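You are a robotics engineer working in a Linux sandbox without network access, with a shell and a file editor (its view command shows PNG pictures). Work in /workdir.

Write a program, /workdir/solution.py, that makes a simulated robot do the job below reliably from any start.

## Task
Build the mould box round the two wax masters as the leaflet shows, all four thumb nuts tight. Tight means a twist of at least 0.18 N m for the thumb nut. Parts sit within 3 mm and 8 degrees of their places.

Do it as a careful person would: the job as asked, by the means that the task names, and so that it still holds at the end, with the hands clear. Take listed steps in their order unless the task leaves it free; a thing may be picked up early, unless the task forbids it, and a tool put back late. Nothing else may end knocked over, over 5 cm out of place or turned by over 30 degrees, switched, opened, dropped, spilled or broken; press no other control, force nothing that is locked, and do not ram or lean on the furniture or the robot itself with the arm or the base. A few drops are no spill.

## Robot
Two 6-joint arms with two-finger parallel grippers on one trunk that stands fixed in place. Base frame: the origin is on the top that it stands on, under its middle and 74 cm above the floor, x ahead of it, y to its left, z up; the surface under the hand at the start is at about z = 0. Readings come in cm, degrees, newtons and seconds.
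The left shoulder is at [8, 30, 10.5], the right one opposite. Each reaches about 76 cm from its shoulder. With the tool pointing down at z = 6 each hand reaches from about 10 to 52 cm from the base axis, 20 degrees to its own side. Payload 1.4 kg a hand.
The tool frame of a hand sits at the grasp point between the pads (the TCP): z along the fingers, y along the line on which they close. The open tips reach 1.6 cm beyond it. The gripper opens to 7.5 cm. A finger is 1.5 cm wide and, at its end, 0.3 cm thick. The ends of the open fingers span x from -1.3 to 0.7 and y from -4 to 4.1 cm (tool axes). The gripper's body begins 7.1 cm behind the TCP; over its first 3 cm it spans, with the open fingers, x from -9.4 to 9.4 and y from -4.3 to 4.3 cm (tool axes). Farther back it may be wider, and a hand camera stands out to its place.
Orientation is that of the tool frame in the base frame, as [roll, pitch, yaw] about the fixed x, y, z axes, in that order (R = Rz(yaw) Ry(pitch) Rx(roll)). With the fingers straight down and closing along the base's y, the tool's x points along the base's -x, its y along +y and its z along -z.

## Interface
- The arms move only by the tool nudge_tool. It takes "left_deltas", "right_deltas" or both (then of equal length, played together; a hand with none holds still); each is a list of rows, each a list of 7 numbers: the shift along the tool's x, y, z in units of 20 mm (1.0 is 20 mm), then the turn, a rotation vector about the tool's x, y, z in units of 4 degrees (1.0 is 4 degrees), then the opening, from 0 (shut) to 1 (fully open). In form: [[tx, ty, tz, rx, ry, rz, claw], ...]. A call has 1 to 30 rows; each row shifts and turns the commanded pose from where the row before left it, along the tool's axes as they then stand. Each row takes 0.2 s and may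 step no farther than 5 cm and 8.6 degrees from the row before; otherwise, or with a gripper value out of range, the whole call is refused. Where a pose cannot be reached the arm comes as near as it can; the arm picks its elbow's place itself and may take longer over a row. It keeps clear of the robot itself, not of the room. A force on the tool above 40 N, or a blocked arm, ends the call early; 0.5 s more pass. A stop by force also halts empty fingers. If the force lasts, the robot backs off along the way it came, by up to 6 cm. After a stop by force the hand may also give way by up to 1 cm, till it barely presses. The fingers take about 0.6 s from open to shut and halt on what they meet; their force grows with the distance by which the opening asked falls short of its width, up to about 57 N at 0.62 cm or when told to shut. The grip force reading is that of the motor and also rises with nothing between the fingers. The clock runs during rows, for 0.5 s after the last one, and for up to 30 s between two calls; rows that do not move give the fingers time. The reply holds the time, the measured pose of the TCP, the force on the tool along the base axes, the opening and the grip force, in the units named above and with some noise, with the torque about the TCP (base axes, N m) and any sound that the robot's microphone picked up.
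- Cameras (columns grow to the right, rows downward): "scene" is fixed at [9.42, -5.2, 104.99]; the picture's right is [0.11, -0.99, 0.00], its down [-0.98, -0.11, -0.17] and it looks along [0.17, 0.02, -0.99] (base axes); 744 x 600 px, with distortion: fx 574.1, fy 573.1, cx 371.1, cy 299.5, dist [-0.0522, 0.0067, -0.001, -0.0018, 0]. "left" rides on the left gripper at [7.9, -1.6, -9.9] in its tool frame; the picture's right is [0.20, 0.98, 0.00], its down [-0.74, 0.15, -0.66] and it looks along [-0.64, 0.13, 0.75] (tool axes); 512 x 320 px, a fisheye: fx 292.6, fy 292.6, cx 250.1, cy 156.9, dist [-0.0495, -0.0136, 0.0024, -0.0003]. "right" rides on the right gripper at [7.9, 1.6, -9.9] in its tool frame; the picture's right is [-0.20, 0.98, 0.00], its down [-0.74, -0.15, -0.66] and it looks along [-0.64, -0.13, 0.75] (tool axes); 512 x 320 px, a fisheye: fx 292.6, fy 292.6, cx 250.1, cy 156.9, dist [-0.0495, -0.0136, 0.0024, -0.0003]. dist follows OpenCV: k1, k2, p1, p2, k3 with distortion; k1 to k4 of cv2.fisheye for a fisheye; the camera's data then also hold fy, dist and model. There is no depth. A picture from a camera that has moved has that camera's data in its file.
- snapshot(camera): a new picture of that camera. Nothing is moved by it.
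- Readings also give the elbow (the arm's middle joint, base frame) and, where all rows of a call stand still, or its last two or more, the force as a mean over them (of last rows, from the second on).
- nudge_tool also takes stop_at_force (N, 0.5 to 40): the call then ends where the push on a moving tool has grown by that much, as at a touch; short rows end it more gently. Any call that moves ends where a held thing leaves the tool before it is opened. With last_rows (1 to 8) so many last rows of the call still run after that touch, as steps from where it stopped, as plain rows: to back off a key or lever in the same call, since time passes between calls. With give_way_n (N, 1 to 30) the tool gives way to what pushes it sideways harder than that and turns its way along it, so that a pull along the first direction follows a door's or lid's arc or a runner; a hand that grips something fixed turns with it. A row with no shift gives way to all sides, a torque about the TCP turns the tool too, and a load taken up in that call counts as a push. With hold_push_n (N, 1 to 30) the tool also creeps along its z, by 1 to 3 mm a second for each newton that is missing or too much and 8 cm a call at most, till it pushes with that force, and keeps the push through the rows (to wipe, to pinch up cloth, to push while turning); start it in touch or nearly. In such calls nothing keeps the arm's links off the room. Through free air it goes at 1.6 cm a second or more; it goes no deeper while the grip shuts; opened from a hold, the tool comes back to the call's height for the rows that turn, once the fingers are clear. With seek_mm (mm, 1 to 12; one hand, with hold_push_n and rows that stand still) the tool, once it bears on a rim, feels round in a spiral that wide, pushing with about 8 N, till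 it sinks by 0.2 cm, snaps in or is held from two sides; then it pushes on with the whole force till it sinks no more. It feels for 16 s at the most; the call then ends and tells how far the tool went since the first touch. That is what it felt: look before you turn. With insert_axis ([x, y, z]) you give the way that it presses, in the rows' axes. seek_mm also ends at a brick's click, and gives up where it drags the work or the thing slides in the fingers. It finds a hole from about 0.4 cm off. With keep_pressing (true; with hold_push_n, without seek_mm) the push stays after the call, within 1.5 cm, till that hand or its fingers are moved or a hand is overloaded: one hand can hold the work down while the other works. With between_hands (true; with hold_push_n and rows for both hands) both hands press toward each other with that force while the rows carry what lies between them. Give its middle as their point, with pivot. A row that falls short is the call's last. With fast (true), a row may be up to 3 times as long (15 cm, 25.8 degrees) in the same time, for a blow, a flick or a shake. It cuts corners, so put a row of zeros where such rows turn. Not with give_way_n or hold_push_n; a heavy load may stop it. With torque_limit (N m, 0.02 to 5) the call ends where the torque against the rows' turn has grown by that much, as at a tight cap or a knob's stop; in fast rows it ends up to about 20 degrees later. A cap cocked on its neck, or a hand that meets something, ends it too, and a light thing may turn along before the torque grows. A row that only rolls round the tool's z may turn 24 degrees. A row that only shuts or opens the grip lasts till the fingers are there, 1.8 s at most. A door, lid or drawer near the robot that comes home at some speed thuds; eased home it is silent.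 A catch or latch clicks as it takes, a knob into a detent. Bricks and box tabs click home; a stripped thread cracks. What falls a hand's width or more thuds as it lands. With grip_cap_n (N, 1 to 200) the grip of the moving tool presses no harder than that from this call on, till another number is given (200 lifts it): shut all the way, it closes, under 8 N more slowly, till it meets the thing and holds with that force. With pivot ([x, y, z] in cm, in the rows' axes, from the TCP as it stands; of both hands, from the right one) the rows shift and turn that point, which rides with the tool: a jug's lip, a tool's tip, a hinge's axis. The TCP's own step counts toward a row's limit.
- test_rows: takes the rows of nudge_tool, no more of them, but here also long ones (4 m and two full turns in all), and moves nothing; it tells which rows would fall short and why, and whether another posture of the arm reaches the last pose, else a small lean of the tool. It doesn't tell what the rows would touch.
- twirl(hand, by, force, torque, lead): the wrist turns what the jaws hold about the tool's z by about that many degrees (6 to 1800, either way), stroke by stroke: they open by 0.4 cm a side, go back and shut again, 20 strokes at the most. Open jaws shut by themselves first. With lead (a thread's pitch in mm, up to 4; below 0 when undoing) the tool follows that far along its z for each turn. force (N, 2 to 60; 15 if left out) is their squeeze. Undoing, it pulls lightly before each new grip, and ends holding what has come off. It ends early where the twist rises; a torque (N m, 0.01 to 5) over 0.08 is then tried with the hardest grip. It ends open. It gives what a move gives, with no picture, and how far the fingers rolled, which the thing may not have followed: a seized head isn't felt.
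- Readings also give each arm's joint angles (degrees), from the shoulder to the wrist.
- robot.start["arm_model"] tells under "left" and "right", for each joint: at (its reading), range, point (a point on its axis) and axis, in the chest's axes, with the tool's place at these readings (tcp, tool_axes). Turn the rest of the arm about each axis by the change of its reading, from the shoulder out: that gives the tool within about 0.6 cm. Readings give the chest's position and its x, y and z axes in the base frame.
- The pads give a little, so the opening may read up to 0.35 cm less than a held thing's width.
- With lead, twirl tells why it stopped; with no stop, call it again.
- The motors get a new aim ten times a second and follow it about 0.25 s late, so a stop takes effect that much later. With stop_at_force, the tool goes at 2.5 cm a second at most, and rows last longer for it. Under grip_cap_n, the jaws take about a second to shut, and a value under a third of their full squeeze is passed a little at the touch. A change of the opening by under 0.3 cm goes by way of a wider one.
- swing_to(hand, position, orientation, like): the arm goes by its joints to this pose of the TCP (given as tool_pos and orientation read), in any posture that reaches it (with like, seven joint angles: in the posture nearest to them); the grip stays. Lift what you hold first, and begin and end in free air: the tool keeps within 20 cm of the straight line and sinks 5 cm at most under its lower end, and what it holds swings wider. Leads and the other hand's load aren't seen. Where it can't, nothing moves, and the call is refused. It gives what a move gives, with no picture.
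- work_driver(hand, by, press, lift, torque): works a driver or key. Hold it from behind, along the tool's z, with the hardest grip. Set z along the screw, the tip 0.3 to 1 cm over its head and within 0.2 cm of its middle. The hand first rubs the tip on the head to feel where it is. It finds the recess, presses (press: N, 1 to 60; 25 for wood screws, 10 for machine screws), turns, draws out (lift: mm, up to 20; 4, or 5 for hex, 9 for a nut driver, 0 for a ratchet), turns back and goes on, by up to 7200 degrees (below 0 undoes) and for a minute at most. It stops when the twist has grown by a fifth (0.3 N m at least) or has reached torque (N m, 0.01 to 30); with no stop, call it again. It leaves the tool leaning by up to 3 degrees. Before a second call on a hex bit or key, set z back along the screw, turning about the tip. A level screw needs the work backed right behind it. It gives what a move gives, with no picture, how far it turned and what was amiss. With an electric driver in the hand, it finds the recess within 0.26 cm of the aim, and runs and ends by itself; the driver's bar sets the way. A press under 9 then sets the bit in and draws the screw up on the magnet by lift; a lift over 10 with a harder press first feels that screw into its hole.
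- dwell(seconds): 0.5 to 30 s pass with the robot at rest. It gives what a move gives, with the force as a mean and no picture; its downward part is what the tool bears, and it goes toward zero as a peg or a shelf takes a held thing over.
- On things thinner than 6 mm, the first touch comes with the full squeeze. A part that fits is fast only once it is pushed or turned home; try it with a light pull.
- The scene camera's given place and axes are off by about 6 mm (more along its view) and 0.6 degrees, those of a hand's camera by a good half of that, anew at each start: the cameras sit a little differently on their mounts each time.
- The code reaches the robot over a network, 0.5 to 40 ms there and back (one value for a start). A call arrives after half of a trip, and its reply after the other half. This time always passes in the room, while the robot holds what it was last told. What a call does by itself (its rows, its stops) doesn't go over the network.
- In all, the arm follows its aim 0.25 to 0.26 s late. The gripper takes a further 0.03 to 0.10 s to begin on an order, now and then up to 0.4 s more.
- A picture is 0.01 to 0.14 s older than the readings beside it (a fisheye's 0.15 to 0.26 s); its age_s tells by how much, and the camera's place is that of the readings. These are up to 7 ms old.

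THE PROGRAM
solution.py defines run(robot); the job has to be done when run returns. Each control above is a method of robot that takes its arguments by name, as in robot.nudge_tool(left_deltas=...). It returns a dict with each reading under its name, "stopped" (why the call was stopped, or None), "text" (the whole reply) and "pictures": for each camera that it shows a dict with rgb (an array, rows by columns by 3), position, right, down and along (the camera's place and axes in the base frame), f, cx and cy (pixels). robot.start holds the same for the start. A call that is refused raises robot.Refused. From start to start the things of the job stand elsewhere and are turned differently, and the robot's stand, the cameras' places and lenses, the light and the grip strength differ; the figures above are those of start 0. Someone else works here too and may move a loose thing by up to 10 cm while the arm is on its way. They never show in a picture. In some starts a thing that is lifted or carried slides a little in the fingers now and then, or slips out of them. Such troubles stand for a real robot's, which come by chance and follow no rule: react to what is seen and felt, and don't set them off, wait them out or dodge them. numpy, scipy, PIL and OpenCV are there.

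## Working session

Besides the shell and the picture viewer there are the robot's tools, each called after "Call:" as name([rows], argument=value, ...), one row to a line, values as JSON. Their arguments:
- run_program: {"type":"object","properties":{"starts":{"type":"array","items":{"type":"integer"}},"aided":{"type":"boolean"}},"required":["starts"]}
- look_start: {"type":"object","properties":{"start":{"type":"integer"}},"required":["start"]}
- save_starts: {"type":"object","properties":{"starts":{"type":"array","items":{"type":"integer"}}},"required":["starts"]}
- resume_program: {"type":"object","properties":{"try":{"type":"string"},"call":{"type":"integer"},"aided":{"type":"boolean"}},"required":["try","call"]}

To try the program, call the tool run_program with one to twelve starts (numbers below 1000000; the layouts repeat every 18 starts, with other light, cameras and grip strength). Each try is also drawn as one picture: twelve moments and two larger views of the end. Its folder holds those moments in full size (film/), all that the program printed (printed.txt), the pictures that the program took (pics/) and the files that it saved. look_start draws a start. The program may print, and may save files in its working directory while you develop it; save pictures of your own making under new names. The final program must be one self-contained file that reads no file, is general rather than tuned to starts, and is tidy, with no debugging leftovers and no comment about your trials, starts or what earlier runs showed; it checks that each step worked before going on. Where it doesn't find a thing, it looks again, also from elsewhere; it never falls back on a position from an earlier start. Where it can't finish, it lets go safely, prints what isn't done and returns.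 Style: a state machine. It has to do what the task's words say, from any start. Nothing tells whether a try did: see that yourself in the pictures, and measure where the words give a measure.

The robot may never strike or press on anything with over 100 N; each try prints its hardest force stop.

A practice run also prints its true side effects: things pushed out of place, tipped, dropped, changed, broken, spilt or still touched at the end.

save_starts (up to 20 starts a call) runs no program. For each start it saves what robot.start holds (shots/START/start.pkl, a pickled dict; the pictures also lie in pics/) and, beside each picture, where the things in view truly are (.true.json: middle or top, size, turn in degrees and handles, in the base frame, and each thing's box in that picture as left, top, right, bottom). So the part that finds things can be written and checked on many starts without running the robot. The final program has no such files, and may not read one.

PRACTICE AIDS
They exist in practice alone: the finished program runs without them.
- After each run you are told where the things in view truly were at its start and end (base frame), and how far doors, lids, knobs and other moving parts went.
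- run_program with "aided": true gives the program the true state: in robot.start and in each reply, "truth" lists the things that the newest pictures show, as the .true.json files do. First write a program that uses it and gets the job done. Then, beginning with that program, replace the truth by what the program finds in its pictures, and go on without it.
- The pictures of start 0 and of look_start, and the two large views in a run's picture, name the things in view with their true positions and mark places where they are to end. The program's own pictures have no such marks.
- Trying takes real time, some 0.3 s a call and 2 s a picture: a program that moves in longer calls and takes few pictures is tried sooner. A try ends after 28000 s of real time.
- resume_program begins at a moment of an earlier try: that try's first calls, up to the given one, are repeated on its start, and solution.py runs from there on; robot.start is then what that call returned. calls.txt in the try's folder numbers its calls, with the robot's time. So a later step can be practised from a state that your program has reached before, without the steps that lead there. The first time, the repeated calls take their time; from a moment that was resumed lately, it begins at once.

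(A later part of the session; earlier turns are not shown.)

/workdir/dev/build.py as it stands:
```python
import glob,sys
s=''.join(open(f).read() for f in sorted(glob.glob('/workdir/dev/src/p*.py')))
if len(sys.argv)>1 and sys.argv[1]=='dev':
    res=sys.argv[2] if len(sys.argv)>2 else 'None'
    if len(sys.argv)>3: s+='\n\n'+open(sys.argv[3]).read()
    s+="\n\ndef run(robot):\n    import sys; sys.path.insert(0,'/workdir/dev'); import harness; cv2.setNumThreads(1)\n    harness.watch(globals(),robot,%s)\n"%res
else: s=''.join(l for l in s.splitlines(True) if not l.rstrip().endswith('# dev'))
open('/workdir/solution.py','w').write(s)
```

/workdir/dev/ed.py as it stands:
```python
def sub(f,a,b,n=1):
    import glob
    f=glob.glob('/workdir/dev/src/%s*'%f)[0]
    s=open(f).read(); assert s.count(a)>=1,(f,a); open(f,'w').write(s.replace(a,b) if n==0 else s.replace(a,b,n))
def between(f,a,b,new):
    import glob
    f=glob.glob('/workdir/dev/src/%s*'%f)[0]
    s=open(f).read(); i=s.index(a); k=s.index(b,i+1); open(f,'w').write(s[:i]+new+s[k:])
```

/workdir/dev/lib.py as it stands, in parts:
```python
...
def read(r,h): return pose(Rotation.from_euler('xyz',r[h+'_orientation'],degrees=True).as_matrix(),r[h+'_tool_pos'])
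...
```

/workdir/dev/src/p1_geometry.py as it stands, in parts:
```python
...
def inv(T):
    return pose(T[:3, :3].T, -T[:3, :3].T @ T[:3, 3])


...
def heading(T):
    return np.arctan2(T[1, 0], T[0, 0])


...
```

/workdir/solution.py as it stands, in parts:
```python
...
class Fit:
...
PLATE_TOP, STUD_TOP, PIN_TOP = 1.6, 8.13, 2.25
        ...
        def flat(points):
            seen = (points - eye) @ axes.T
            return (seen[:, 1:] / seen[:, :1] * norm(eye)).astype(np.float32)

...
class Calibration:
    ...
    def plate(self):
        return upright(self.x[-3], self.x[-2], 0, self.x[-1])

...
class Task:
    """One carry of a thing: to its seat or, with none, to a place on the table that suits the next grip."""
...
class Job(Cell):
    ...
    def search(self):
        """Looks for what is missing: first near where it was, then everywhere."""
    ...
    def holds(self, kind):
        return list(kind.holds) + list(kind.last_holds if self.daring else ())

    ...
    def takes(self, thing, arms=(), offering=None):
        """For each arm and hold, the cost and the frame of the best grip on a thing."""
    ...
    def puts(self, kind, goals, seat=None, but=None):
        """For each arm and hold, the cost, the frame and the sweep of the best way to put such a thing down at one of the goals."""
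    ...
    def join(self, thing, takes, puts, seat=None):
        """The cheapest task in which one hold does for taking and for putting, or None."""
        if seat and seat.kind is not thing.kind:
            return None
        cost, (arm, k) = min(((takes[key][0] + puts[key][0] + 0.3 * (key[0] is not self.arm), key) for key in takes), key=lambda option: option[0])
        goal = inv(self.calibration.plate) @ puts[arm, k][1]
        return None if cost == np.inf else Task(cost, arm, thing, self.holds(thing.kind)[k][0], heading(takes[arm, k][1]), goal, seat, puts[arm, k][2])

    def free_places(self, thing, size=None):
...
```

```bash
cd /workdir/dev; python3 build.py; cd ..; wc -l solution.py; python3 -m pyflakes solution.py 2>&1 | head; python3 - <<'E'
import ast,re,collections
src=open('/workdir/solution.py').read(); t=ast.parse(src)
words=collections.Counter(re.findall(r'[A-Za-z_]\w*',src))
names=set()
for n in ast.walk(t):
    if isinstance(n,(ast.FunctionDef,ast.ClassDef)): names.add(n.name)
    if isinstance(n,ast.Name) and isinstance(n.ctx,ast.Store): names.add(n.id)
    if isinstance(n,ast.Attribute) and isinstance(n.ctx,ast.Store): names.add(n.attr)
    if isinstance(n,ast.alias): names.add((n.asname or n.name).split('.')[0])
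print('once:',[n for n in names if words[n]<2])
for f in ast.walk(t):
    if isinstance(f,ast.FunctionDef):
        st={n.id for n in ast.walk(f) if isinstance(n,ast.Name) and isinstance(n.ctx,ast.Store)}|{a.arg for a in f.args.args}
        ld={n.id for n in ast.walk(f) if isinstance(n,ast.Name) and isinstance(n.ctx,ast.Load)}
        u=st-ld-{'_','self'}
        if u: print(f.name,u)
print(max(map(len,src.splitlines())), sum(len(l)>150 for l in src.splitlines()), [l for l in src.splitlines() if re.search(r'note\(|open\(|# dev|truth',l)])
E
sed -n 1,32p solution.py; grep -n "#" solution.py | grep -v "====" | cut -c1-170 | head -50
```

```text
2389 solution.py
python3.13: No module named pyflakes
once: ['PIN_TOP']
model {'eye'}
161 3 []
from collections import Counter
from dataclasses import dataclass, field
from functools import cache, cached_property
from itertools import chain, product

import cv2
import numpy as np
from scipy.optimize import linear_sum_assignment
from scipy.spatial.transform import Rotation

rad, deg, norm = np.radians, np.degrees, np.linalg.norm
X, Y, Z = np.eye(3)


# ======================================================================================
# Poses (4 x 4 matrices, cm)
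# ======================================================================================

def rx(a):
    c, s = np.cos(a), np.sin(a)
    return np.array([[1, 0, 0], [0, c, -s], [0, s, c]])


def ry(a):
    c, s = np.cos(a), np.sin(a)
    return np.array([[c, 0, s], [0, 1, 0], [-s, 0, c]])


def rz(a):
    c, s = np.cos(a), np.sin(a)
    return np.array([[c, -s, 0], [s, c, 0], [0, 0, 1]])

16:# Poses (4 x 4 matrices, cm)
116:# Arm kinematics. Joints: azimuth, shoulder, elbow, wrist pitch, wrist side, wrist roll.
184:# Pictures, and the fitting of edge models to them
187:# How lightness, greenness and warmth change across an edge, from the inside out.
404:    share: float = 0.0              # of the model's edges that are in view
435:# What the things look like. Each model gives the edges seen from an eye in its own frame.
643:# The arms: calibration against the plate, and motion in true poses
950:# The kinds of things, how they are gripped, and where they belong
958:    folds: int = 2                  # in so many turns about its z it is the same
959:    holds: list = ()                # poses of the tool in its frame, each with a cost
960:    width: float = 0.0              # between the pads
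961:    room: float = 2.0               # by which the fingers stand wider on the way in
963:    entry: float = 0.0              # above its seat, where it meets what guides it
964:    caught: float = 0.3             # above its seat, from where it can only slide into it
965:    rise: float = 7.5               # above its seat, where it clears all that is there
967:    last_holds: list = ()           # further holds, for when none of the others will do
968:    shortfall: float = 0.0          # of the fit of its edges, beside that of a stance that looks much the same
969:    stands: object = None           # for a part that has fallen over: its kind when it stands,
970:    onto: object = None             # its kind after the next tip toward its feet,
971:    tips: list = ()                 # and its poses, in that kind's frame, from which it settles so
983:    floor: float = 0.0              # the height of what it stands on, or None if that is not known
1001:    T: np.ndarray                   # in the plate's frame
1003:    proud: float = 0.0              # by which a nut still stands above it
1004:    loose: bool = False             # a nut that is not known to be tight
1098:# Planning
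1247:# Finding things on the table
1252:# Kind, its tint, the height of the middle of its patch, and the least and most area of that patch.
1452:# The cell: the arms, and all that is known of what stands round them
1478:        self.room = [block(200, 200, 0, 8.5), block(20, 200, 0, 45, 61), side_wall(42)]    # till it has been seen
1481:        self.arm, self.held = self.arms["left"], None       # the arm at work, and what it holds, in its tool's frame
1482:        self.giving = None                                  # the other arm's task, while that offers a wall
1512:    # ---- moving ----
1546:    # ---- seeing ----
1614:        daisies = [thing.middle for thing in self.things if thing.kind.part is DAISY]     # a part of one may pass for a nut
1671:# The job: a state machine. Each state does one step, checks it, and returns the next state.
1690:    hold: np.ndarray                # the tool in the frame of the grip
1691:    yaw: float                      # of that frame, before the carry; the fingers square up a post that stands askew of it
1692:    goal: np.ndarray                # that frame afterwards, in the plate's frame
1694:    sweep: float = 0.0              # by which the hand can turn a nut there
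1695:    gripped: np.ndarray = None      # the thing in the tool's frame, as long as it does not slide
1718:        self.daring = False             # whether grips with hardly any room to spare are tried
1728:    # ---- getting to know the table ----
1802:    # ---- choosing ----
1939:    # ---- fetching ----
2060:    # ---- passing a wall from hand to hand ----
2088:    # ---- putting ----
2232:    # ---- tightening ----
2327:    # ---- when a step has not worked ----
```

```bash
cd /workdir/dev; grep -n "PIN_TOP" src/*.py; awk 'length>150{print FILENAME": "FNR": "$0}' src/*.py | grep -v "# dev"; sed -n 1,207p src/p3* | grep -n -B3 -A8 "def model"; sed -n '/^class Outline/,$p' src/p2* | head -130
```

```text
src/p3_models.py:6:PLATE_TOP, STUD_TOP, PIN_TOP = 1.6, 8.13, 2.25
src/p3_models.py: 172:         loops, edges = [body[np.resize(hull, len(hull) + 1)] for body in bodies for hull in [cv2.convexHull(flat(body), returnPoints=False).ravel()]], []
src/p5_plan.py: 121:                            rise=4.0, shortfall=0.1 * (tilt == 180), stands=part, onto=kinds[onto], tips=[resting(onto + short) @ inv(T) for short in (0, 7, 14)])
src/p8_job.py: 222:         return None if cost == np.inf else Task(cost, arm, thing, self.holds(thing.kind)[k][0], heading(takes[arm, k][1]), goal, seat, puts[arm, k][2])
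12-
13-
14-def finger_edges(gap):
15:    def model(eye):
16-        edges = []
17-        for side in (-1, 1):
18-            def at(x, thick, z):
19-                return x, side * (gap / 2 + thick), z
20-            edges += [line(at(0.475, 0.35, 1.18), at(0.475, 0.68, -0.72), side * Y, LIGHTER, 0.15),
21-                      line(at(0.48, 0.93, -1.48), at(0.49, 1.835, -3.69), side * Y, LIGHTER, 0.17),
22-                      line(at(0.475, 0.06, 1.616), at(0.475, 0.22, 1.616), Z, LIGHTER, 0.03),
23-                      line(at(0.2, -0.026, 1.576), at(-0.6, -0.026, 1.461), -side * Y, LIGHTER, 0.15),
--
133-
134-def wall_edges(length, foot):
135-    """Foot: whether the lower edge is free. The top of a wall looks pale along its far side."""
136:    def model(eye):
137-        x, face, change = length / 2, np.copysign(1, eye[1]), (0, 0.3, -0.7)
138-        edges = [line((-x, face * y, 4.4), (x, face * y, 4.4), face * np.sign(y) * Y, change, 0.3) for y in (0.19, -0.14)]
139-        edges += [line((-x, face * 0.19, 0), (x, face * 0.19, 0), -Z, ANY, 0.4)] if foot and abs(eye[1]) > 1 else []
140-        for end in (-1, 1):
141-            if end * eye[0] > x + 0.5:
142-                edges += [line((end * x, s * 0.19, 0.6), (end * x, s * 0.19, 4.3), s * Y, change, 0.3) for s in (-1, 1)]
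143-                edges += [line((end * x, -0.1, 0), (end * x, 0.1, 0), -Z, change, 0.02)] if foot else []
144-            else:
--
162-
163-def silhouette(bodies, change):
164-    """The model of the outline of a thing in any pose, from the corners of its convex pieces."""
165:    def model(eye):
166-        axes = np.linalg.svd((eye - np.vstack(bodies).mean(axis=0))[None])[2]
167-
168-        def flat(points):
169-            seen = (points - eye) @ axes.T
170-            return (seen[:, 1:] / seen[:, :1] * norm(eye)).astype(np.float32)
171-
172-        loops, edges = [body[np.resize(hull, len(hull) + 1)] for body in bodies for hull in [cv2.convexHull(flat(body), returnPoints=False).ravel()]], []
173-        for loop in loops:
class Outline:
    """The edges of a model at pose T that the view should show, in pixels."""

    def __init__(self, view, model, T, hiders=()):
        edges = model(apply(inv(T), view.T[:3, 3]))
        self.total = len(edges)
        free = view.shows(view.project(edges[:, :3], T)) & unhidden(apply(T, edges[:, :3]), view.T[:3, 3], hiders)
        edges = edges[free]
        self.view, self.points, self.change = view, edges[:, :3], edges[:, 9:]
        self.uv = view.project(self.points, T)
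        along = view.project(self.points + 0.02 * edges[:, 3:6], T) - self.uv
        self.along = along / (norm(along, axis=1, keepdims=True) + 1e-9)
        across = self.along[:, ::-1] * [-1, 1]
        outward = view.project(self.points + 0.02 * edges[:, 6:9], T) - self.uv
        self.across = across * np.where(np.sum(outward * across, axis=1, keepdims=True) < 0, -1, 1)

    def contrast(self, difference):
        """How strongly colour differences, (edges, places, 3), speak for these edges."""
        return np.where(self.change.any(axis=1)[:, None], np.einsum("epc,ec->ep", difference, self.change),
                        0.7 * norm(difference, axis=2))

    def best_shift(self, reach):
        """The shift in pixels that lays the outline best on the picture, and its mean contrast (0 to 1)."""
        steps = np.arange(-reach, reach + 0.1, 1.5)
        shifts = np.stack(np.meshgrid(steps, steps), -1).reshape(-1, 2)
        places, side = self.uv[:, None] + shifts, 1.5 * self.across[:, None]
        contrast = self.contrast(sample(self.view.colour, places + side) - sample(self.view.colour, places - side))
        score = (np.clip(contrast / 0.15, -0.3, 1) * self.view.shows(places)).mean(axis=0)
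        return shifts[score.argmax()], score.max()

    def find(self, reach):
        """For each edge point the matching pixel across it, and how far it can be trusted."""
        steps = np.arange(-reach - 1.5, reach + 1.6, 0.5)
        places = self.uv[:, None] + steps[:, None] * self.across[:, None]
        profile = sum(sample(self.view.smooth, places + k * self.along[:, None]) for k in (-1.2, 0, 1.2))
        contrast = self.contrast((profile[:, 3:] - profile[:, :-3]) / profile.mean(axis=1, keepdims=True) @ OPPONENTS)
        steps = (steps[3:] + steps[:-3])[1:-1] / 2
        before, here, after = contrast[:, :-2], contrast[:, 1:-1], contrast[:, 2:]
        merit = (here >= after) * (here > before) * np.sqrt(np.clip(here, 0, 0.3)) * np.exp(-(steps / reach) ** 2)
        pick = np.arange(len(merit)), merit.argmax(axis=1)
        a, b, c = before[pick], here[pick], after[pick]
        offset = steps[pick[1]] + 0.5 * np.clip(0.5 * (a - c) / np.minimum(a - 2 * b + c, -1e-9), -0.5, 0.5)
        found = self.uv + offset[:, None] * self.across
        return found, (merit[pick] > 0) * self.view.shows(found) * np.clip((b - 0.025) / 0.06, 0, 1)

    def slopes(self, T):
        """Pixels that each edge moves across itself per step of the model."""
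        here = self.view.project(self.points, T)
        g = np.stack([np.sum((self.view.project(self.points + 0.01 * e, T) - here) * self.across, axis=1)
                      for e in (X, Y, Z)], 1) / 0.01
        return np.hstack([g, np.cross(self.points, g)])


@dataclass
class Fit:
    T: np.ndarray
    information: np.ndarray = field(default_factory=lambda: np.zeros((6, 6)))
    pull: np.ndarray = field(default_factory=lambda: np.zeros(6))
    agreement: float = 0.0
    share: float = 0.0              # of the model's edges that are in view


def fit_edges(view, model, guess, doubt, search=0, reaches=(4, 2.5, 2), hiders=(), start=None):
    """The pose of an edge model that suits both the picture and a guess with the covariance doubt.

    Blur makes a thing look a little thicker or thinner all round; that is fitted too, and left out."""
    prior = np.linalg.inv(doubt)
    T = guess if start is None else start
    fit, swell = Fit(T), 0.0
    for reach in ([None] if search else []) + list(reaches):
        outline = Outline(view, model, T, hiders)
        if len(outline.uv) < 8:
            return Fit(T)
        if reach is None:
            found, trust, slack = outline.uv + outline.best_shift(search)[0], np.ones(len(outline.uv)), 50.0
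        else:
            (found, trust), slack = outline.find(reach), reach / 3
        for _ in range(4):
            miss = np.sum((found - view.project(outline.points, T)) * outline.across, axis=1)
            weight = trust / (1 + ((miss - swell) / slack) ** 2)
            J, share = outline.slopes(T), weight / (weight.sum() + 10)
            weighted = weight[:, None] * (J - share @ J)
            information, pull = weighted.T @ J, weighted.T @ miss
            step = np.linalg.solve(information + prior, pull + prior @ step_between(T, guess))
            T, swell = T @ step_by(step), np.clip(share @ (miss - J @ step), -0.7, 0.7)
        agreement = np.mean(trust * np.exp(-(miss - swell) ** 2 / 2))
        fit = Fit(T, information, pull - information @ step, float(agreement), len(miss) / outline.total)
    return fit
```

```bash
cd /workdir/dev; cat > /tmp/e.py <<'E'
from ed import *
sub('p3','PLATE_TOP, STUD_TOP, PIN_TOP = 1.6, 8.13, 2.25','PLATE_TOP, STUD_TOP = 1.6, 8.13')
sub('p3','''        loops, edges = [body[np.resize(hull, len(hull) + 1)] for body in bodies for hull in [cv2.convexHull(flat(body), returnPoints=False).ravel()]], []
''','''        hulls = [cv2.convexHull(flat(body), returnPoints=False).ravel() for body in bodies]
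        loops, edges = [body[np.resize(hull, len(hull) + 1)] for body, hull in zip(bodies, hulls)], []
''')
sub('p5','''onto=kinds[onto], tips=[resting''','''onto=kinds[onto],
                           tips=[resting''')
sub('p8','''        goal = inv(self.calibration.plate) @ puts[arm, k][1]
        return None if cost == np.inf else Task(cost, arm, thing, self.holds(thing.kind)[k][0], heading(takes[arm, k][1]), goal, seat, puts[arm, k][2])
''','''        hold, (_, goal, sweep) = self.holds(thing.kind)[k][0], puts[arm, k]
        task = Task(cost, arm, thing, hold, heading(takes[arm, k][1]), inv(self.calibration.plate) @ goal, seat, sweep)
        return task if cost < np.inf else None
''')
s=open('src/p1_geometry.py').read()
if not s.startswith('"""'):
    open('src/p1_geometry.py','w').write('''"""Builds the mould box as the leaflet shows: masters, posts, walls, frame, and four thumb nuts, tight.

The hand cameras find the parts by colour and by fitted edges, and calibrate both arms against the plate.
The job itself is the state machine Job, at the end of this file. Lengths are in centimetres."""

'''+s)
E
PYTHONPATH=. python3 /tmp/e.py; export OMP_NUM_THREADS=1; (timeout 300 python3 i7.py 7 pnl 3 > o1.txt 2>&1 &); timeout 300 python3 dry.py 3 2>&1 | cut -c1-300 | tail -3; cut -c1-200 o1.txt; pkill -f i7.py; python3 build.py; cp ../solution.py sol_037.py; rm -rf src_037; cp -r src src_037; tail -n 6 ../solution.py; free -m | head -2
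```

```text
The mould box is built and its nuts are tight.
3 rL10/2.3 dL10/2.6 pL10/1.8 pL10/1.9 pL10/2.1 pL19/2.3 lR10/2.4 lR19/2.1 sR10/2.5 sL19/2.8 fL19/2.6 nL0/2.1() [L0:239] nL10/2.7() [L0:239] nL10/2.8() [R0:239] nL30/4.2() [L19:140] [L10:114] [L0:114] [L0:114] | 984s 431 calls 82 pics cpu 46
OK  17 fallen post 0 [32.  8.] | fallen post:L t44 c5.0 lean 90 [-1. 15.  2.] ; post:L t10 c1.9 lean 0 seat | cpu 4
OK  13 fallen nut 0 [38. 33.] | fallen nut:L t0 c2.4 lean 38 [12. 24.  0.] ; nut:L t19 c3.6 lean 0 seat | cpu 4

def run(robot):
    job = Job(robot)
    state = job.survey
    while state:
        state = job.step(state)
               total        used        free      shared  buff/cache   available
Mem:            3984         327        3541          13         359        3657
```

```bash
cd /workdir; cmp solution.py dev/sol_037.py && echo same; ps aux --sort=-rss | awk 'NR<=4{print $6,$11,$12,$13}'
```

```text
same
RSS COMMAND  
14284 /process_api --firecracker-init --addr
4232 ps aux --sort=-rss
```

Call:
run_program(starts=[112,113,114,115,118,120,121,122,124,126])

```text
start 112: the program ran to its end; ended at 1503 s after 769 calls; force stops 0; side effects: none; picture: runs/037_start112/film.png
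truly, at the start (base frame, cm): red master rose middle [49.8, 18.3, 1.3], turned -164.0 degrees; yellow master daisy middle [19.2, -10.8, 1.1], turned -150.0 degrees; grooved post middle [22.7, -17.7, 2.3], turned -2.0 degrees; grooved post middle [19.6, 36.8, 2.3], turned -25.0 degrees; grooved post middle [35.3, 18.5, 2.3], turned -132.0 degrees; grooved post middle [35.2, 28.4, 2.3], turned -76.0 degrees; long amber wall middle [33.8, -34.8, 3.0], turned -96.0 degrees; long amber wall middle [29.6, -34.3, 3.0], turned -96.0 degrees; short amber wall middle [25.4, -33.8, 3.0], turned -96.0 degrees; short amber wall middle [21.2, -33.4, 3.0], turned -96.0 degrees; blue top frame middle [47.6, -4.3, 1.6], turned -89.0 degrees; thumb nut middle [26.1, 7.2, 0.8], turned 125.0 degrees; thumb nut middle [31.2, 23.3, 0.8], turned -165.0 degrees; thumb nut middle [45.8, 8.2, 0.8], turned 39.0 degrees; thumb nut middle [19.7, 8.4, 0.8], turned 172.0 degrees; wall rest middle [27.5, -34.1, 0.9], turned -96.0 degrees
truly, at the end (base frame, cm): red master rose middle [32.5, -2.9, 2.9], turned 161.0 degrees; yellow master daisy middle [32.5, -8.1, 2.7], turned -155.0 degrees; grooved post middle [28.5, -11.5, 3.8], turned 0.0 degrees; grooved post middle [28.5, 0.5, 3.8], turned -180.0 degrees; grooved post middle [36.5, -11.5, 3.8], turned -180.0 degrees; grooved post middle [36.5, 0.5, 3.8], turned -91.0 degrees; long amber wall middle [36.5, -5.5, 3.8], turned 90.0 degrees; long amber wall middle [28.5, -5.5, 3.8], turned 90.0 degrees; short amber wall middle [32.5, -11.5, 3.8], turned 0.0 degrees; short amber wall middle [32.5, 0.6, 3.8], turned 0.0 degrees; blue top frame middle [32.5, -5.6, 6.5], turned -90.0 degrees; thumb nut middle [36.5, -11.5, 7.7], turned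 77.0 degrees; thumb nut middle [28.5, 0.5, 7.7], turned -139.0 degrees; thumb nut middle [36.5, 0.5, 7.7], turned 53.0 degrees; thumb nut middle [28.5, -11.5, 7.7], turned 145.0 degrees; wall rest middle [27.6, -34.1, 0.9], turned -96.0 degrees
The mould box is built and its nuts are tight.

start 113: the program ran to its end; ended at 1472 s after 747 calls; force stops 0; side effects: none; picture: runs/037_start113/film.png
truly, at the start (base frame, cm): red master rose middle [34.7, 22.5, 1.3], turned 118.0 degrees; yellow master daisy middle [17.5, -32.7, 1.1], turned 69.0 degrees; grooved post middle [16.3, -17.7, 2.3], turned -94.0 degrees; grooved post middle [53.2, 16.3, 2.3], turned 105.0 degrees; grooved post middle [50.5, -1.0, 2.3], turned 137.0 degrees; grooved post middle [61.2, 24.4, 2.3], turned -144.0 degrees; long amber wall middle [45.2, -28.9, 3.0], turned -77.0 degrees; long amber wall middle [41.1, -29.8, 3.0], turned -77.0 degrees; short amber wall middle [37.0, -30.8, 3.0], turned -77.0 degrees; short amber wall middle [32.9, -31.7, 3.0], turned -77.0 degrees; blue top frame middle [49.0, -12.9, 1.6], turned -88.0 degrees; thumb nut middle [41.0, 4.5, 0.8], turned 158.0 degrees; thumb nut middle [32.4, 7.2, 0.8], turned 98.0 degrees; thumb nut middle [26.1, 3.5, 0.8], turned 56.0 degrees; thumb nut middle [51.2, 4.0, 0.8], turned 105.0 degrees; wall rest middle [39.1, -30.3, 0.9], turned -77.0 degrees
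truly, at the end (base frame, cm): red master rose middle [32.5, -7.9, 2.9], turned 69.0 degrees; yellow master daisy middle [32.5, -13.1, 2.7], turned -151.0 degrees; grooved post middle [28.4, -16.5, 3.8], turned -90.0 degrees; grooved post middle [28.5, -4.5, 3.8], turned 0.0 degrees; grooved post middle [36.5, -16.5, 3.8], turned 90.0 degrees; grooved post middle [36.5, -4.5, 3.8], turned 92.0 degrees; long amber wall middle [28.5, -10.5, 3.8], turned -90.0 degrees; long amber wall middle [36.5, -10.5, 3.8], turned 90.0 degrees; short amber wall middle [32.6, -4.6, 3.8], turned 0.0 degrees; short amber wall middle [32.6, -16.6, 3.8], turned 0.0 degrees; blue top frame middle [32.5, -10.5, 6.5], turned -90.0 degrees; thumb nut middle [28.5, -4.5, 7.7], turned -165.0 degrees; thumb nut middle [28.5, -16.5, 7.7], turned -143.0 degrees; thumb nut middle [36.5, -16.5, 7.7], turned 87.0 degrees; thumb nut middle [36.5, -4.5, 7.7], turned 127.0 degrees; wall rest middle [39.1, -30.3, 0.9], turned -78.0 degrees
The mould box is built and its nuts are tight.

start 114: the program ran to its end; ended at 1423 s after 733 calls; force stops 0; side effects: none; picture: runs/037_start114/film.png
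truly, at the start (base frame, cm): red master rose middle [45.3, 10.7, 1.3], turned 82.0 degrees; yellow master daisy middle [35.2, 18.3, 1.1], turned -25.0 degrees; grooved post middle [12.7, -2.1, 2.3], turned -62.0 degrees; grooved post middle [22.2, 14.5, 2.3], turned 43.0 degrees; grooved post middle [52.2, -11.7, 2.3], turned -147.0 degrees; grooved post middle [48.0, 17.6, 2.3], turned -128.0 degrees; long amber wall middle [42.7, -18.4, 3.0], turned -62.0 degrees; long amber wall middle [39.0, -20.4, 3.0], turned -62.0 degrees; short amber wall middle [35.3, -22.4, 3.0], turned -62.0 degrees; short amber wall middle [31.6, -24.4, 3.0], turned -62.0 degrees; blue top frame middle [48.7, -0.5, 1.6], turned -89.0 degrees; thumb nut middle [19.4, 1.5, 0.8], turned -112.0 degrees; thumb nut middle [41.6, 19.6, 0.8], turned -42.0 degrees; thumb nut middle [52.8, 16.1, 0.8], turned 115.0 degrees; thumb nut middle [51.7, 38.3, 0.8], turned -108.0 degrees; wall rest middle [37.1, -21.4, 0.9], turned -62.0 degrees
truly, at the end (base frame, cm): red master rose middle [32.5, 2.1, 2.9], turned 111.0 degrees; yellow master daisy middle [32.4, -3.1, 2.7], turned -41.0 degrees; grooved post middle [28.5, 5.5, 3.8], turned -1.0 degrees; grooved post middle [36.5, 5.5, 3.8], turned 90.0 degrees; grooved post middle [36.5, -6.5, 3.8], turned 179.0 degrees; grooved post middle [28.5, -6.5, 3.8], turned -179.0 degrees; long amber wall middle [28.5, -0.5, 3.8], turned 90.0 degrees; long amber wall middle [36.5, -0.5, 3.8], turned 90.0 degrees; short amber wall middle [32.6, 5.5, 3.8], turned 0.0 degrees; short amber wall middle [32.5, -6.4, 3.8], turned 0.0 degrees; blue top frame middle [32.6, -0.5, 6.5], turned -90.0 degrees; thumb nut middle [28.5, -6.5, 7.7], turned -58.0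 degrees; thumb nut middle [28.5, 5.5, 7.7], turned 4.0 degrees; thumb nut middle [36.5, -6.5, 7.7], turned 115.0 degrees; thumb nut middle [36.5, 5.5, 7.7], turned -84.0 degrees; wall rest middle [37.1, -21.4, 0.9], turned -62.0 degrees
The mould box is built and its nuts are tight.

start 115: the program ran to its end; ended at 1487 s after 749 calls; force stops 0; side effects: none; picture: runs/037_start115/film.png
truly, at the start (base frame, cm): red master rose middle [42.2, 18.5, 1.3], turned 42.0 degrees; yellow master daisy middle [35.5, -29.1, 1.1], turned -105.0 degrees; grooved post middle [41.5, 31.8, 2.3], turned -43.0 degrees; grooved post middle [11.4, -12.2, 2.3], turned 29.0 degrees; grooved post middle [6.7, 7.4, 2.3], turned 164.0 degrees; grooved post middle [25.8, 3.4, 2.3], turned 101.0 degrees; long amber wall middle [37.2, -43.1, 3.0], turned -101.0 degrees; long amber wall middle [33.1, -42.3, 3.0], turned -101.0 degrees; short amber wall middle [28.9, -41.4, 3.0], turned -101.0 degrees; short amber wall middle [24.8, -40.6, 3.0], turned -101.0 degrees; blue top frame middle [43.2, -12.3, 1.6], turned -88.0 degrees; thumb nut middle [5.9, 13.9, 0.8], turned 23.0 degrees; thumb nut middle [36.4, 16.2, 0.8], turned -177.0 degrees; thumb nut middle [36.2, 5.4, 0.8], turned 0.0 degrees; thumb nut middle [19.4, 18.7, 0.8], turned -179.0 degrees; wall rest middle [31.0, -41.9, 0.9], turned -101.0 degrees
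truly, at the end (base frame, cm): red master rose middle [27.5, -7.9, 2.9], turned -65.0 degrees; yellow master daisy middle [27.5, -13.1, 2.7], turned -46.0 degrees; grooved post middle [23.5, -4.5, 3.8], turned 179.0 degrees; grooved post middle [31.6, -4.5, 3.8], turned 90.0 degrees; grooved post middle [23.4, -16.5, 3.8], turned 180.0 degrees; grooved post middle [31.5, -16.5, 3.8], turned 1.0 degrees; long amber wall middle [31.5, -10.5, 3.8], turned 90.0 degrees; long amber wall middle [23.5, -10.5, 3.8], turned 90.0 degrees; short amber wall middle [27.6, -4.6, 3.8], turned 0.0 degrees; short amber wall middle [27.5, -16.5, 3.8], turned 0.0 degrees; blue top frame middle [27.6, -10.5, 6.5], turned -90.0 degrees; thumb nut middle [23.5, -4.5, 7.7], turned 50.0 degrees; thumb nut middle [31.5, -4.5, 7.7], turned -156.0 degrees; thumb nut middle [23.5, -16.5, 7.7], turned 5.0 degrees; thumb nut middle [31.5, -16.5, 7.7], turned -173.0 degrees; wall rest middle [31.0, -41.8, 0.9], turned -101.0 degrees
The mould box is built and its nuts are tight.

start 118: the program ran to its end; ended at 1564 s after 804 calls; force stops 0; side effects: none; picture: runs/037_start118/film.png
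truly, at the start (base frame, cm): red master rose middle [25.0, 12.4, 1.3], turned -158.0 degrees; yellow master daisy middle [16.4, -24.7, 1.1], turned 88.0 degrees; grooved post middle [43.6, -20.9, 2.3], turned -15.0 degrees; grooved post middle [13.2, 16.5, 2.3], turned 72.0 degrees; grooved post middle [16.9, -2.7, 2.3], turned 19.0 degrees; grooved post middle [34.8, 23.8, 2.3], turned 178.0 degrees; long amber wall middle [36.7, -36.0, 3.0], turned -92.0 degrees; long amber wall middle [32.5, -35.9, 3.0], turned -92.0 degrees; short amber wall middle [28.3, -35.7, 3.0], turned -92.0 degrees; short amber wall middle [24.1, -35.6, 3.0], turned -92.0 degrees; blue top frame middle [48.4, -5.4, 1.6], turned -87.0 degrees; thumb nut middle [51.0, 9.7, 0.8], turned -142.0 degrees; thumb nut middle [41.1, 9.9, 0.8], turned -85.0 degrees; thumb nut middle [44.6, 27.8, 0.8], turned -70.0 degrees; wall rest middle [30.4, -35.8, 0.9], turned -92.0 degrees; mould box plate middle [32.5, -5.5, 4.1], turned -90.0 degrees
truly, at the end (base frame, cm): red master rose middle [32.5, -2.9, 2.9], turned -166.0 degrees; yellow master daisy middle [32.5, -8.1, 2.7], turned -173.0 degrees; grooved post middle [28.5, -11.5, 3.8], turned -1.0 degrees; grooved post middle [28.5, 0.5, 3.8], turned 1.0 degrees; grooved post middle [36.5, -11.5, 3.8], turned -90.0 degrees; grooved post middle [36.5, 0.5, 3.8], turned 90.0 degrees; long amber wall middle [28.5, -5.6, 3.8], turned 90.0 degrees; long amber wall middle [36.5, -5.6, 3.8], turned 90.0 degrees; short amber wall middle [32.5, -11.5, 3.8], turned 0.0 degrees; short amber wall middle [32.6, 0.6, 3.8], turned 0.0 degrees; blue top frame middle [32.6, -5.6, 6.5], turned -90.0 degrees; thumb nut middle [28.5, -11.5, 7.7], turned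 -113.0 degrees; thumb nut middle [36.5, -11.5, 7.7], turned -32.0 degrees; thumb nut middle [36.5, 0.5, 7.7], turned -82.0 degrees; thumb nut middle [28.5, 0.5, 7.7], turned -40.0 degrees; wall rest middle [30.1, -35.8, 0.9], turned -91.0 degrees
carry: there is no free way
carry: there is no free way
The mould box is built and its nuts are tight.

start 120: the program ran to its end; ended at 1580 s after 784 calls; force stops 0; side effects: none; picture: runs/037_start120/film.png
truly, at the start (base frame, cm): red master rose middle [16.2, 17.9, 1.3], turned 61.0 degrees; yellow master daisy middle [32.7, 13.6, 1.1], turned 98.0 degrees; grooved post middle [29.6, 22.3, 2.3], turned -133.0 degrees; grooved post middle [42.2, 23.2, 2.3], turned -57.0 degrees; grooved post middle [14.2, 31.5, 2.3], turned 20.0 degrees; grooved post middle [42.4, 29.6, 2.3], turned -134.0 degrees; long amber wall middle [38.7, -18.4, 3.0], turned -63.0 degrees; long amber wall middle [35.0, -20.2, 3.0], turned -63.0 degrees; short amber wall middle [31.2, -22.1, 3.0], turned -63.0 degrees; short amber wall middle [27.5, -24.0, 3.0], turned -63.0 degrees; blue top frame middle [44.5, 7.0, 1.6], turned -88.0 degrees; thumb nut middle [21.6, 32.8, 0.8], turned 127.0 degrees; thumb nut middle [25.0, 16.1, 0.8], turned -25.0 degrees; thumb nut middle [35.6, 31.7, 0.8], turned -111.0 degrees; thumb nut middle [30.4, 37.3, 0.8], turned -155.0 degrees; wall rest middle [33.1, -21.2, 0.9], turned -63.0 degrees
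truly, at the end (base frame, cm): red master rose middle [27.5, 2.1, 2.9], turned -5.0 degrees; yellow master daisy middle [27.5, -3.1, 2.7], turned 81.0 degrees; grooved post middle [23.5, 5.5, 3.8], turned 179.0 degrees; grooved post middle [31.5, 5.5, 3.8], turned 0.0 degrees; grooved post middle [23.5, -6.5, 3.8], turned 180.0 degrees; grooved post middle [31.5, -6.5, 3.8], turned 180.0 degrees; long amber wall middle [23.5, -0.5, 3.8], turned 90.0 degrees; long amber wall middle [31.6, -0.5, 3.8], turned 90.0 degrees; short amber wall middle [27.6, 5.4, 3.8], turned 0.0 degrees; short amber wall middle [27.4, -6.6, 3.8], turned 0.0 degrees; blue top frame middle [27.5, -0.6, 6.5], turned -90.0 degrees; thumb nut middle [23.5, 5.5, 7.7], turned 93.0 degrees; thumb nut middle [31.5, -6.5, 7.7], turned -71.0 degrees; thumb nut middle [23.5, -6.5, 7.7], turned -141.0 degrees; thumb nut middle [31.5, 5.5, 7.7], turned -162.0 degrees; wall rest middle [33.1, -21.2, 0.9], turned -64.0 degrees
grip: the post is not between the fingers
approach: the nut is not where it was
The mould box is built and its nuts are tight.

start 121: the program ran to its end; ended at 1504 s after 793 calls; force stops 0; side effects: none; picture: runs/037_start121/film.png
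truly, at the start (base frame, cm): red master rose middle [34.6, 20.6, 1.3], turned -117.0 degrees; yellow master daisy middle [20.0, 14.7, 1.1], turned 7.0 degrees; grooved post middle [48.3, 31.2, 2.3], turned 180.0 degrees; grooved post middle [63.1, 29.8, 2.3], turned 122.0 degrees; grooved post middle [43.8, 27.9, 2.3], turned 84.0 degrees; grooved post middle [39.8, 41.0, 2.3], turned 175.0 degrees; long amber wall middle [34.6, -22.0, 3.0], turned -73.0 degrees; long amber wall middle [30.5, -23.2, 3.0], turned -73.0 degrees; short amber wall middle [26.5, -24.5, 3.0], turned -73.0 degrees; short amber wall middle [22.5, -25.7, 3.0], turned -73.0 degrees; blue top frame middle [49.3, 5.3, 1.6], turned -99.0 degrees; thumb nut middle [43.9, 34.5, 0.8], turned 64.0 degrees; thumb nut middle [32.0, 45.9, 0.8], turned 94.0 degrees; thumb nut middle [23.0, 26.1, 0.8], turned -140.0 degrees; thumb nut middle [42.3, 16.8, 0.8], turned 0.0 degrees; wall rest middle [28.5, -23.9, 0.9], turned -73.0 degrees
truly, at the end (base frame, cm): red master rose middle [32.5, 7.1, 2.9], turned -148.0 degrees; yellow master daisy middle [32.5, 1.9, 2.7], turned -26.0 degrees; grooved post middle [28.5, -1.4, 3.8], turned 90.0 degrees; grooved post middle [36.5, -1.5, 3.8], turned 180.0 degrees; grooved post middle [36.5, 10.5, 3.8], turned 89.0 degrees; grooved post middle [28.5, 10.6, 3.8], turned 180.0 degrees; long amber wall middle [36.6, 4.6, 3.8], turned 90.0 degrees; long amber wall middle [28.5, 4.5, 3.8], turned 90.0 degrees; short amber wall middle [32.4, 10.6, 3.8], turned 0.0 degrees; short amber wall middle [32.6, -1.4, 3.8], turned 0.0 degrees; blue top frame middle [32.5, 4.5, 6.5], turned -90.0 degrees; thumb nut middle [28.5, -1.5, 7.7], turned 47.0 degrees;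 thumb nut middle [36.5, 10.5, 7.7], turned 99.0 degrees; thumb nut middle [28.5, 10.5, 7.7], turned -130.0 degrees; thumb nut middle [36.5, -1.5, 7.7], turned 10.0 degrees; wall rest middle [29.0, -23.7, 0.9], turned -74.0 degrees
The mould box is built and its nuts are tight.

start 122: the program ran to its end; ended at 1461 s after 736 calls; force stops 0; side effects: none; picture: runs/037_start122/film.png
truly, at the start (base frame, cm): red master rose middle [16.4, -3.3, 1.3], turned -79.0 degrees; grooved post middle [16.5, 3.6, 2.3], turned -86.0 degrees; grooved post middle [29.6, 13.6, 2.3], turned -45.0 degrees; grooved post middle [45.7, 26.6, 2.3], turned 112.0 degrees; grooved post middle [22.1, 29.5, 2.3], turned 20.0 degrees; long amber wall middle [43.4, -18.9, 3.0], turned -80.0 degrees; long amber wall middle [39.2, -19.6, 3.0], turned -80.0 degrees; short amber wall middle [35.1, -20.3, 3.0], turned -80.0 degrees; short amber wall middle [30.9, -21.0, 3.0], turned -80.0 degrees; blue top frame middle [47.8, 0.1, 1.6], turned -84.0 degrees; thumb nut middle [27.3, 30.4, 0.8], turned 79.0 degrees; thumb nut middle [37.7, 30.5, 0.8], turned 14.0 degrees; thumb nut middle [47.8, 20.3, 0.8], turned 5.0 degrees; wall rest middle [37.1, -20.0, 0.9], turned -80.0 degrees; mould box plate middle [32.5, -0.5, 4.1], turned -90.0 degrees; frame rest middle [47.8, 0.1, 0.6], turned -84.0 degrees
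truly, at the end (base frame, cm): red master rose middle [32.5, 2.1, 2.9], turned -50.0 degrees; yellow master daisy middle [32.5, -3.1, 2.7], turned 65.0 degrees; grooved post middle [36.5, -6.5, 3.8], turned -180.0 degrees; grooved post middle [28.5, -6.5, 3.8], turned -91.0 degrees; grooved post middle [36.5, 5.5, 3.8], turned 89.0 degrees; grooved post middle [28.5, 5.5, 3.8], turned 90.0 degrees; long amber wall middle [28.5, -0.5, 3.8], turned -90.0 degrees; long amber wall middle [36.5, -0.5, 3.8], turned -90.0 degrees; short amber wall middle [32.5, 5.5, 3.8], turned 180.0 degrees; short amber wall middle [32.5, -6.5, 3.8], turned -180.0 degrees; blue top frame middle [32.4, -0.4, 6.5], turned -90.0 degrees; thumb nut middle [28.5, 5.5, 7.7], turned 111.0 degrees; thumb nut middle [36.5, -6.5, 7.7], turned -2.0 degrees; thumb nut middle [28.5, -6.5, 7.7], turned -111.0 degrees; thumb nut middle [36.5, 5.5, 7.7], turned 33.0 degrees; wall rest middle [37.1, -20.0, 0.9], turned -80.0 degrees
approach: the daisy is not where it was
The mould box is built and its nuts are tight.

start 124: the program ran to its end; ended at 1485 s after 797 calls; force stops 0; side effects: none; picture: runs/037_start124/film.png
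truly, at the start (base frame, cm): red master rose middle [12.6, -1.6, 1.3], turned -49.0 degrees; grooved post middle [52.0, 21.8, 2.3], turned -126.0 degrees; grooved post middle [17.9, 38.2, 2.3], turned 25.0 degrees; grooved post middle [29.1, 36.6, 2.3], turned -81.0 degrees; grooved post middle [44.6, 38.9, 2.3], turned 164.0 degrees; long amber wall middle [50.6, -27.2, 3.0], turned -112.0 degrees; long amber wall middle [46.7, -25.6, 3.0], turned -112.0 degrees; short amber wall middle [42.8, -24.1, 3.0], turned -112.0 degrees; short amber wall middle [38.9, -22.5, 3.0], turned -112.0 degrees; blue top frame middle [47.9, -2.8, 1.6], turned -101.0 degrees; thumb nut middle [45.3, 25.8, 0.8], turned -155.0 degrees; thumb nut middle [27.5, 22.4, 0.8], turned 163.0 degrees; thumb nut middle [40.3, 23.0, 0.8], turned 157.0 degrees; thumb nut middle [26.8, 30.0, 0.8], turned -100.0 degrees; wall rest middle [44.8, -24.9, 0.9], turned -112.0 degrees; mould box plate middle [32.5, 4.5, 4.1], turned -90.0 degrees
truly, at the end (base frame, cm): red master rose middle [32.5, 7.2, 2.9], turned -6.0 degrees; yellow master daisy middle [32.5, 1.9, 2.7], turned 49.0 degrees; grooved post middle [36.5, -1.5, 3.8], turned -179.0 degrees; grooved post middle [28.5, -1.5, 3.8], turned 180.0 degrees; grooved post middle [36.5, 10.5, 3.8], turned -91.0 degrees; grooved post middle [28.5, 10.5, 3.8], turned -180.0 degrees; long amber wall middle [28.5, 4.5, 3.8], turned -90.0 degrees; long amber wall middle [36.5, 4.5, 3.8], turned -90.0 degrees; short amber wall middle [32.5, 10.6, 3.8], turned -180.0 degrees; short amber wall middle [32.5, -1.5, 3.8], turned 180.0 degrees; blue top frame middle [32.6, 4.6, 6.5], turned -90.0 degrees; thumb nut middle [36.5, -1.5, 7.7], turned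 -165.0 degrees; thumb nut middle [28.5, -1.5, 7.7], turned -166.0 degrees; thumb nut middle [36.5, 10.5, 7.7], turned -148.0 degrees; thumb nut middle [28.5, 10.5, 7.7], turned -56.0 degrees; wall rest middle [44.7, -24.8, 0.9], turned -112.0 degrees
The mould box is built and its nuts are tight.

start 126: the program ran to its end; ended at 1504 s after 769 calls; force stops 0; side effects: none; picture: runs/037_start126/film.png
truly, at the start (base frame, cm): red master rose middle [17.4, -8.1, 1.3], turned -2.0 degrees; yellow master daisy middle [12.5, -15.7, 1.1], turned 34.0 degrees; grooved post middle [17.3, 9.1, 2.3], turned -145.0 degrees; grooved post middle [45.5, 30.2, 2.3], turned -26.0 degrees; grooved post middle [21.4, 17.2, 2.3], turned 58.0 degrees; grooved post middle [33.0, 22.6, 2.3], turned 36.0 degrees; long amber wall middle [49.4, -28.6, 3.0], turned -95.0 degrees; long amber wall middle [45.2, -28.2, 3.0], turned -95.0 degrees; short amber wall middle [41.0, -27.8, 3.0], turned -95.0 degrees; short amber wall middle [36.8, -27.4, 3.0], turned -95.0 degrees; blue top frame middle [48.6, 5.7, 1.6], turned -89.0 degrees; thumb nut middle [25.0, 30.7, 0.8], turned 26.0 degrees; thumb nut middle [14.0, 21.5, 0.8], turned 131.0 degrees; thumb nut middle [28.6, 7.4, 0.8], turned -34.0 degrees; thumb nut middle [32.4, 14.2, 0.8], turned -156.0 degrees; wall rest middle [43.1, -28.0, 0.9], turned -95.0 degrees
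truly, at the end (base frame, cm): red master rose middle [32.5, -2.9, 2.9], turned -14.0 degrees; yellow master daisy middle [32.5, -8.1, 2.7], turned 79.0 degrees; grooved post middle [28.5, -11.5, 3.8], turned -180.0 degrees; grooved post middle [36.5, 0.5, 3.8], turned 0.0 degrees; grooved post middle [36.5, -11.5, 3.8], turned 0.0 degrees; grooved post middle [28.5, 0.5, 3.8], turned -1.0 degrees; long amber wall middle [28.5, -5.5, 3.8], turned 90.0 degrees; long amber wall middle [36.5, -5.5, 3.8], turned -90.0 degrees; short amber wall middle [32.5, -11.5, 3.8], turned 180.0 degrees; short amber wall middle [32.6, 0.4, 3.8], turned 180.0 degrees; blue top frame middle [32.5, -5.5, 6.5], turned -90.0 degrees; thumb nut middle [36.5, 0.5, 7.7], turned -29.0 degrees; thumb nut middle [28.5, 0.5, 7.7], turned 129.0 degrees; thumb nut middle [36.5, -11.5, 7.7], turned 56.0 degrees; thumb nut middle [28.5, -11.5, 7.7], turned 24.0 degrees; wall rest middle [43.1, -28.0, 0.9], turned -96.0 degrees
The mould box is built and its nuts are tight.
```

```bash
cd /workdir; cmp solution.py dev/sol_037.py && echo same; cd runs; ls 037_start118 037_start118/film | head -30; head -c 900 037_start118/calls.txt; echo; tail -n 14 037_start118/calls.txt | cut -c1-260; grep -il "leant\|crack\|thud" 037_*/calls.txt 037_*/printed.txt
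```

```text
same
037_start118:
calls.txt
film
film.png
pics
printed.txt
solution.py

037_start118/film:
00_0s.png
01_40s.png
02_94s.png
03_163s.png
04_254s.png
05_349s.png
06_541s.png
07_742s.png
08_921s.png
09_1082s.png
10_1343s.png
11_1564s.png
1 2.6 s nudge_tool
2 2.6 s snapshot
3 5.3 s nudge_tool
4 5.3 s snapshot
5 9.4 s nudge_tool
6 9.4 s snapshot
7 12.8 s nudge_tool
8 12.9 s snapshot
9 16.1 s nudge_tool
10 16.1 s snapshot
11 19.3 s nudge_tool
12 19.3 s snapshot
13 21.9 s nudge_tool
14 21.9 s snapshot
15 26.7 s nudge_tool
16 30.1 s nudge_tool
17 30.1 s snapshot
18 32.7 s nudge_tool
19 32.7 s snapshot
20 36.3 s nudge_tool
21 36.3 s snapshot
22 40.1 s nudge_tool
23 40.1 s snapshot
24 46.2 s nudge_tool
25 46.3 s snapshot
26 49.9 s nudge_tool
27 52.4 s nudge_tool
28 52.5 s snapshot
29 55.6 s nudge_tool
30 55.7 s snapshot
31 59.3 s nudge_tool
32 59.3 s snapshot
33 62.5 s nudge_tool
34 62.5 s snapshot
35 64.9 s nudge_tool
36 65.0 s snapshot
37 68.2 s nudge_tool
38 68.2 s snapshot
39 70.8 s nudge_tool
40 73.3 s nudge_tool
41 73.4 s snapshot
42 77.2 s nudge_tool
43 77.2 s snapshot
44 83.7 s nudge_tool
45 83.7 s snapshot
46 87.9 s nu
791 1546.2 s nudge_tool
792 1546.2 s snapshot
793 1547.8 s nudge_tool
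794 1548.8 s nudge_tool
795 1550.3 s nudge_tool
796 1551.4 s nudge_tool
797 1552.6 s nudge_tool
798 1553.7 s nudge_tool
799 1555.5 s nudge_tool
800 1556.6 s nudge_tool
801 1557.8 s nudge_tool
802 1558.9 s nudge_tool
803 1560.4 s nudge_tool
804 1564.2 s nudge_tool
```

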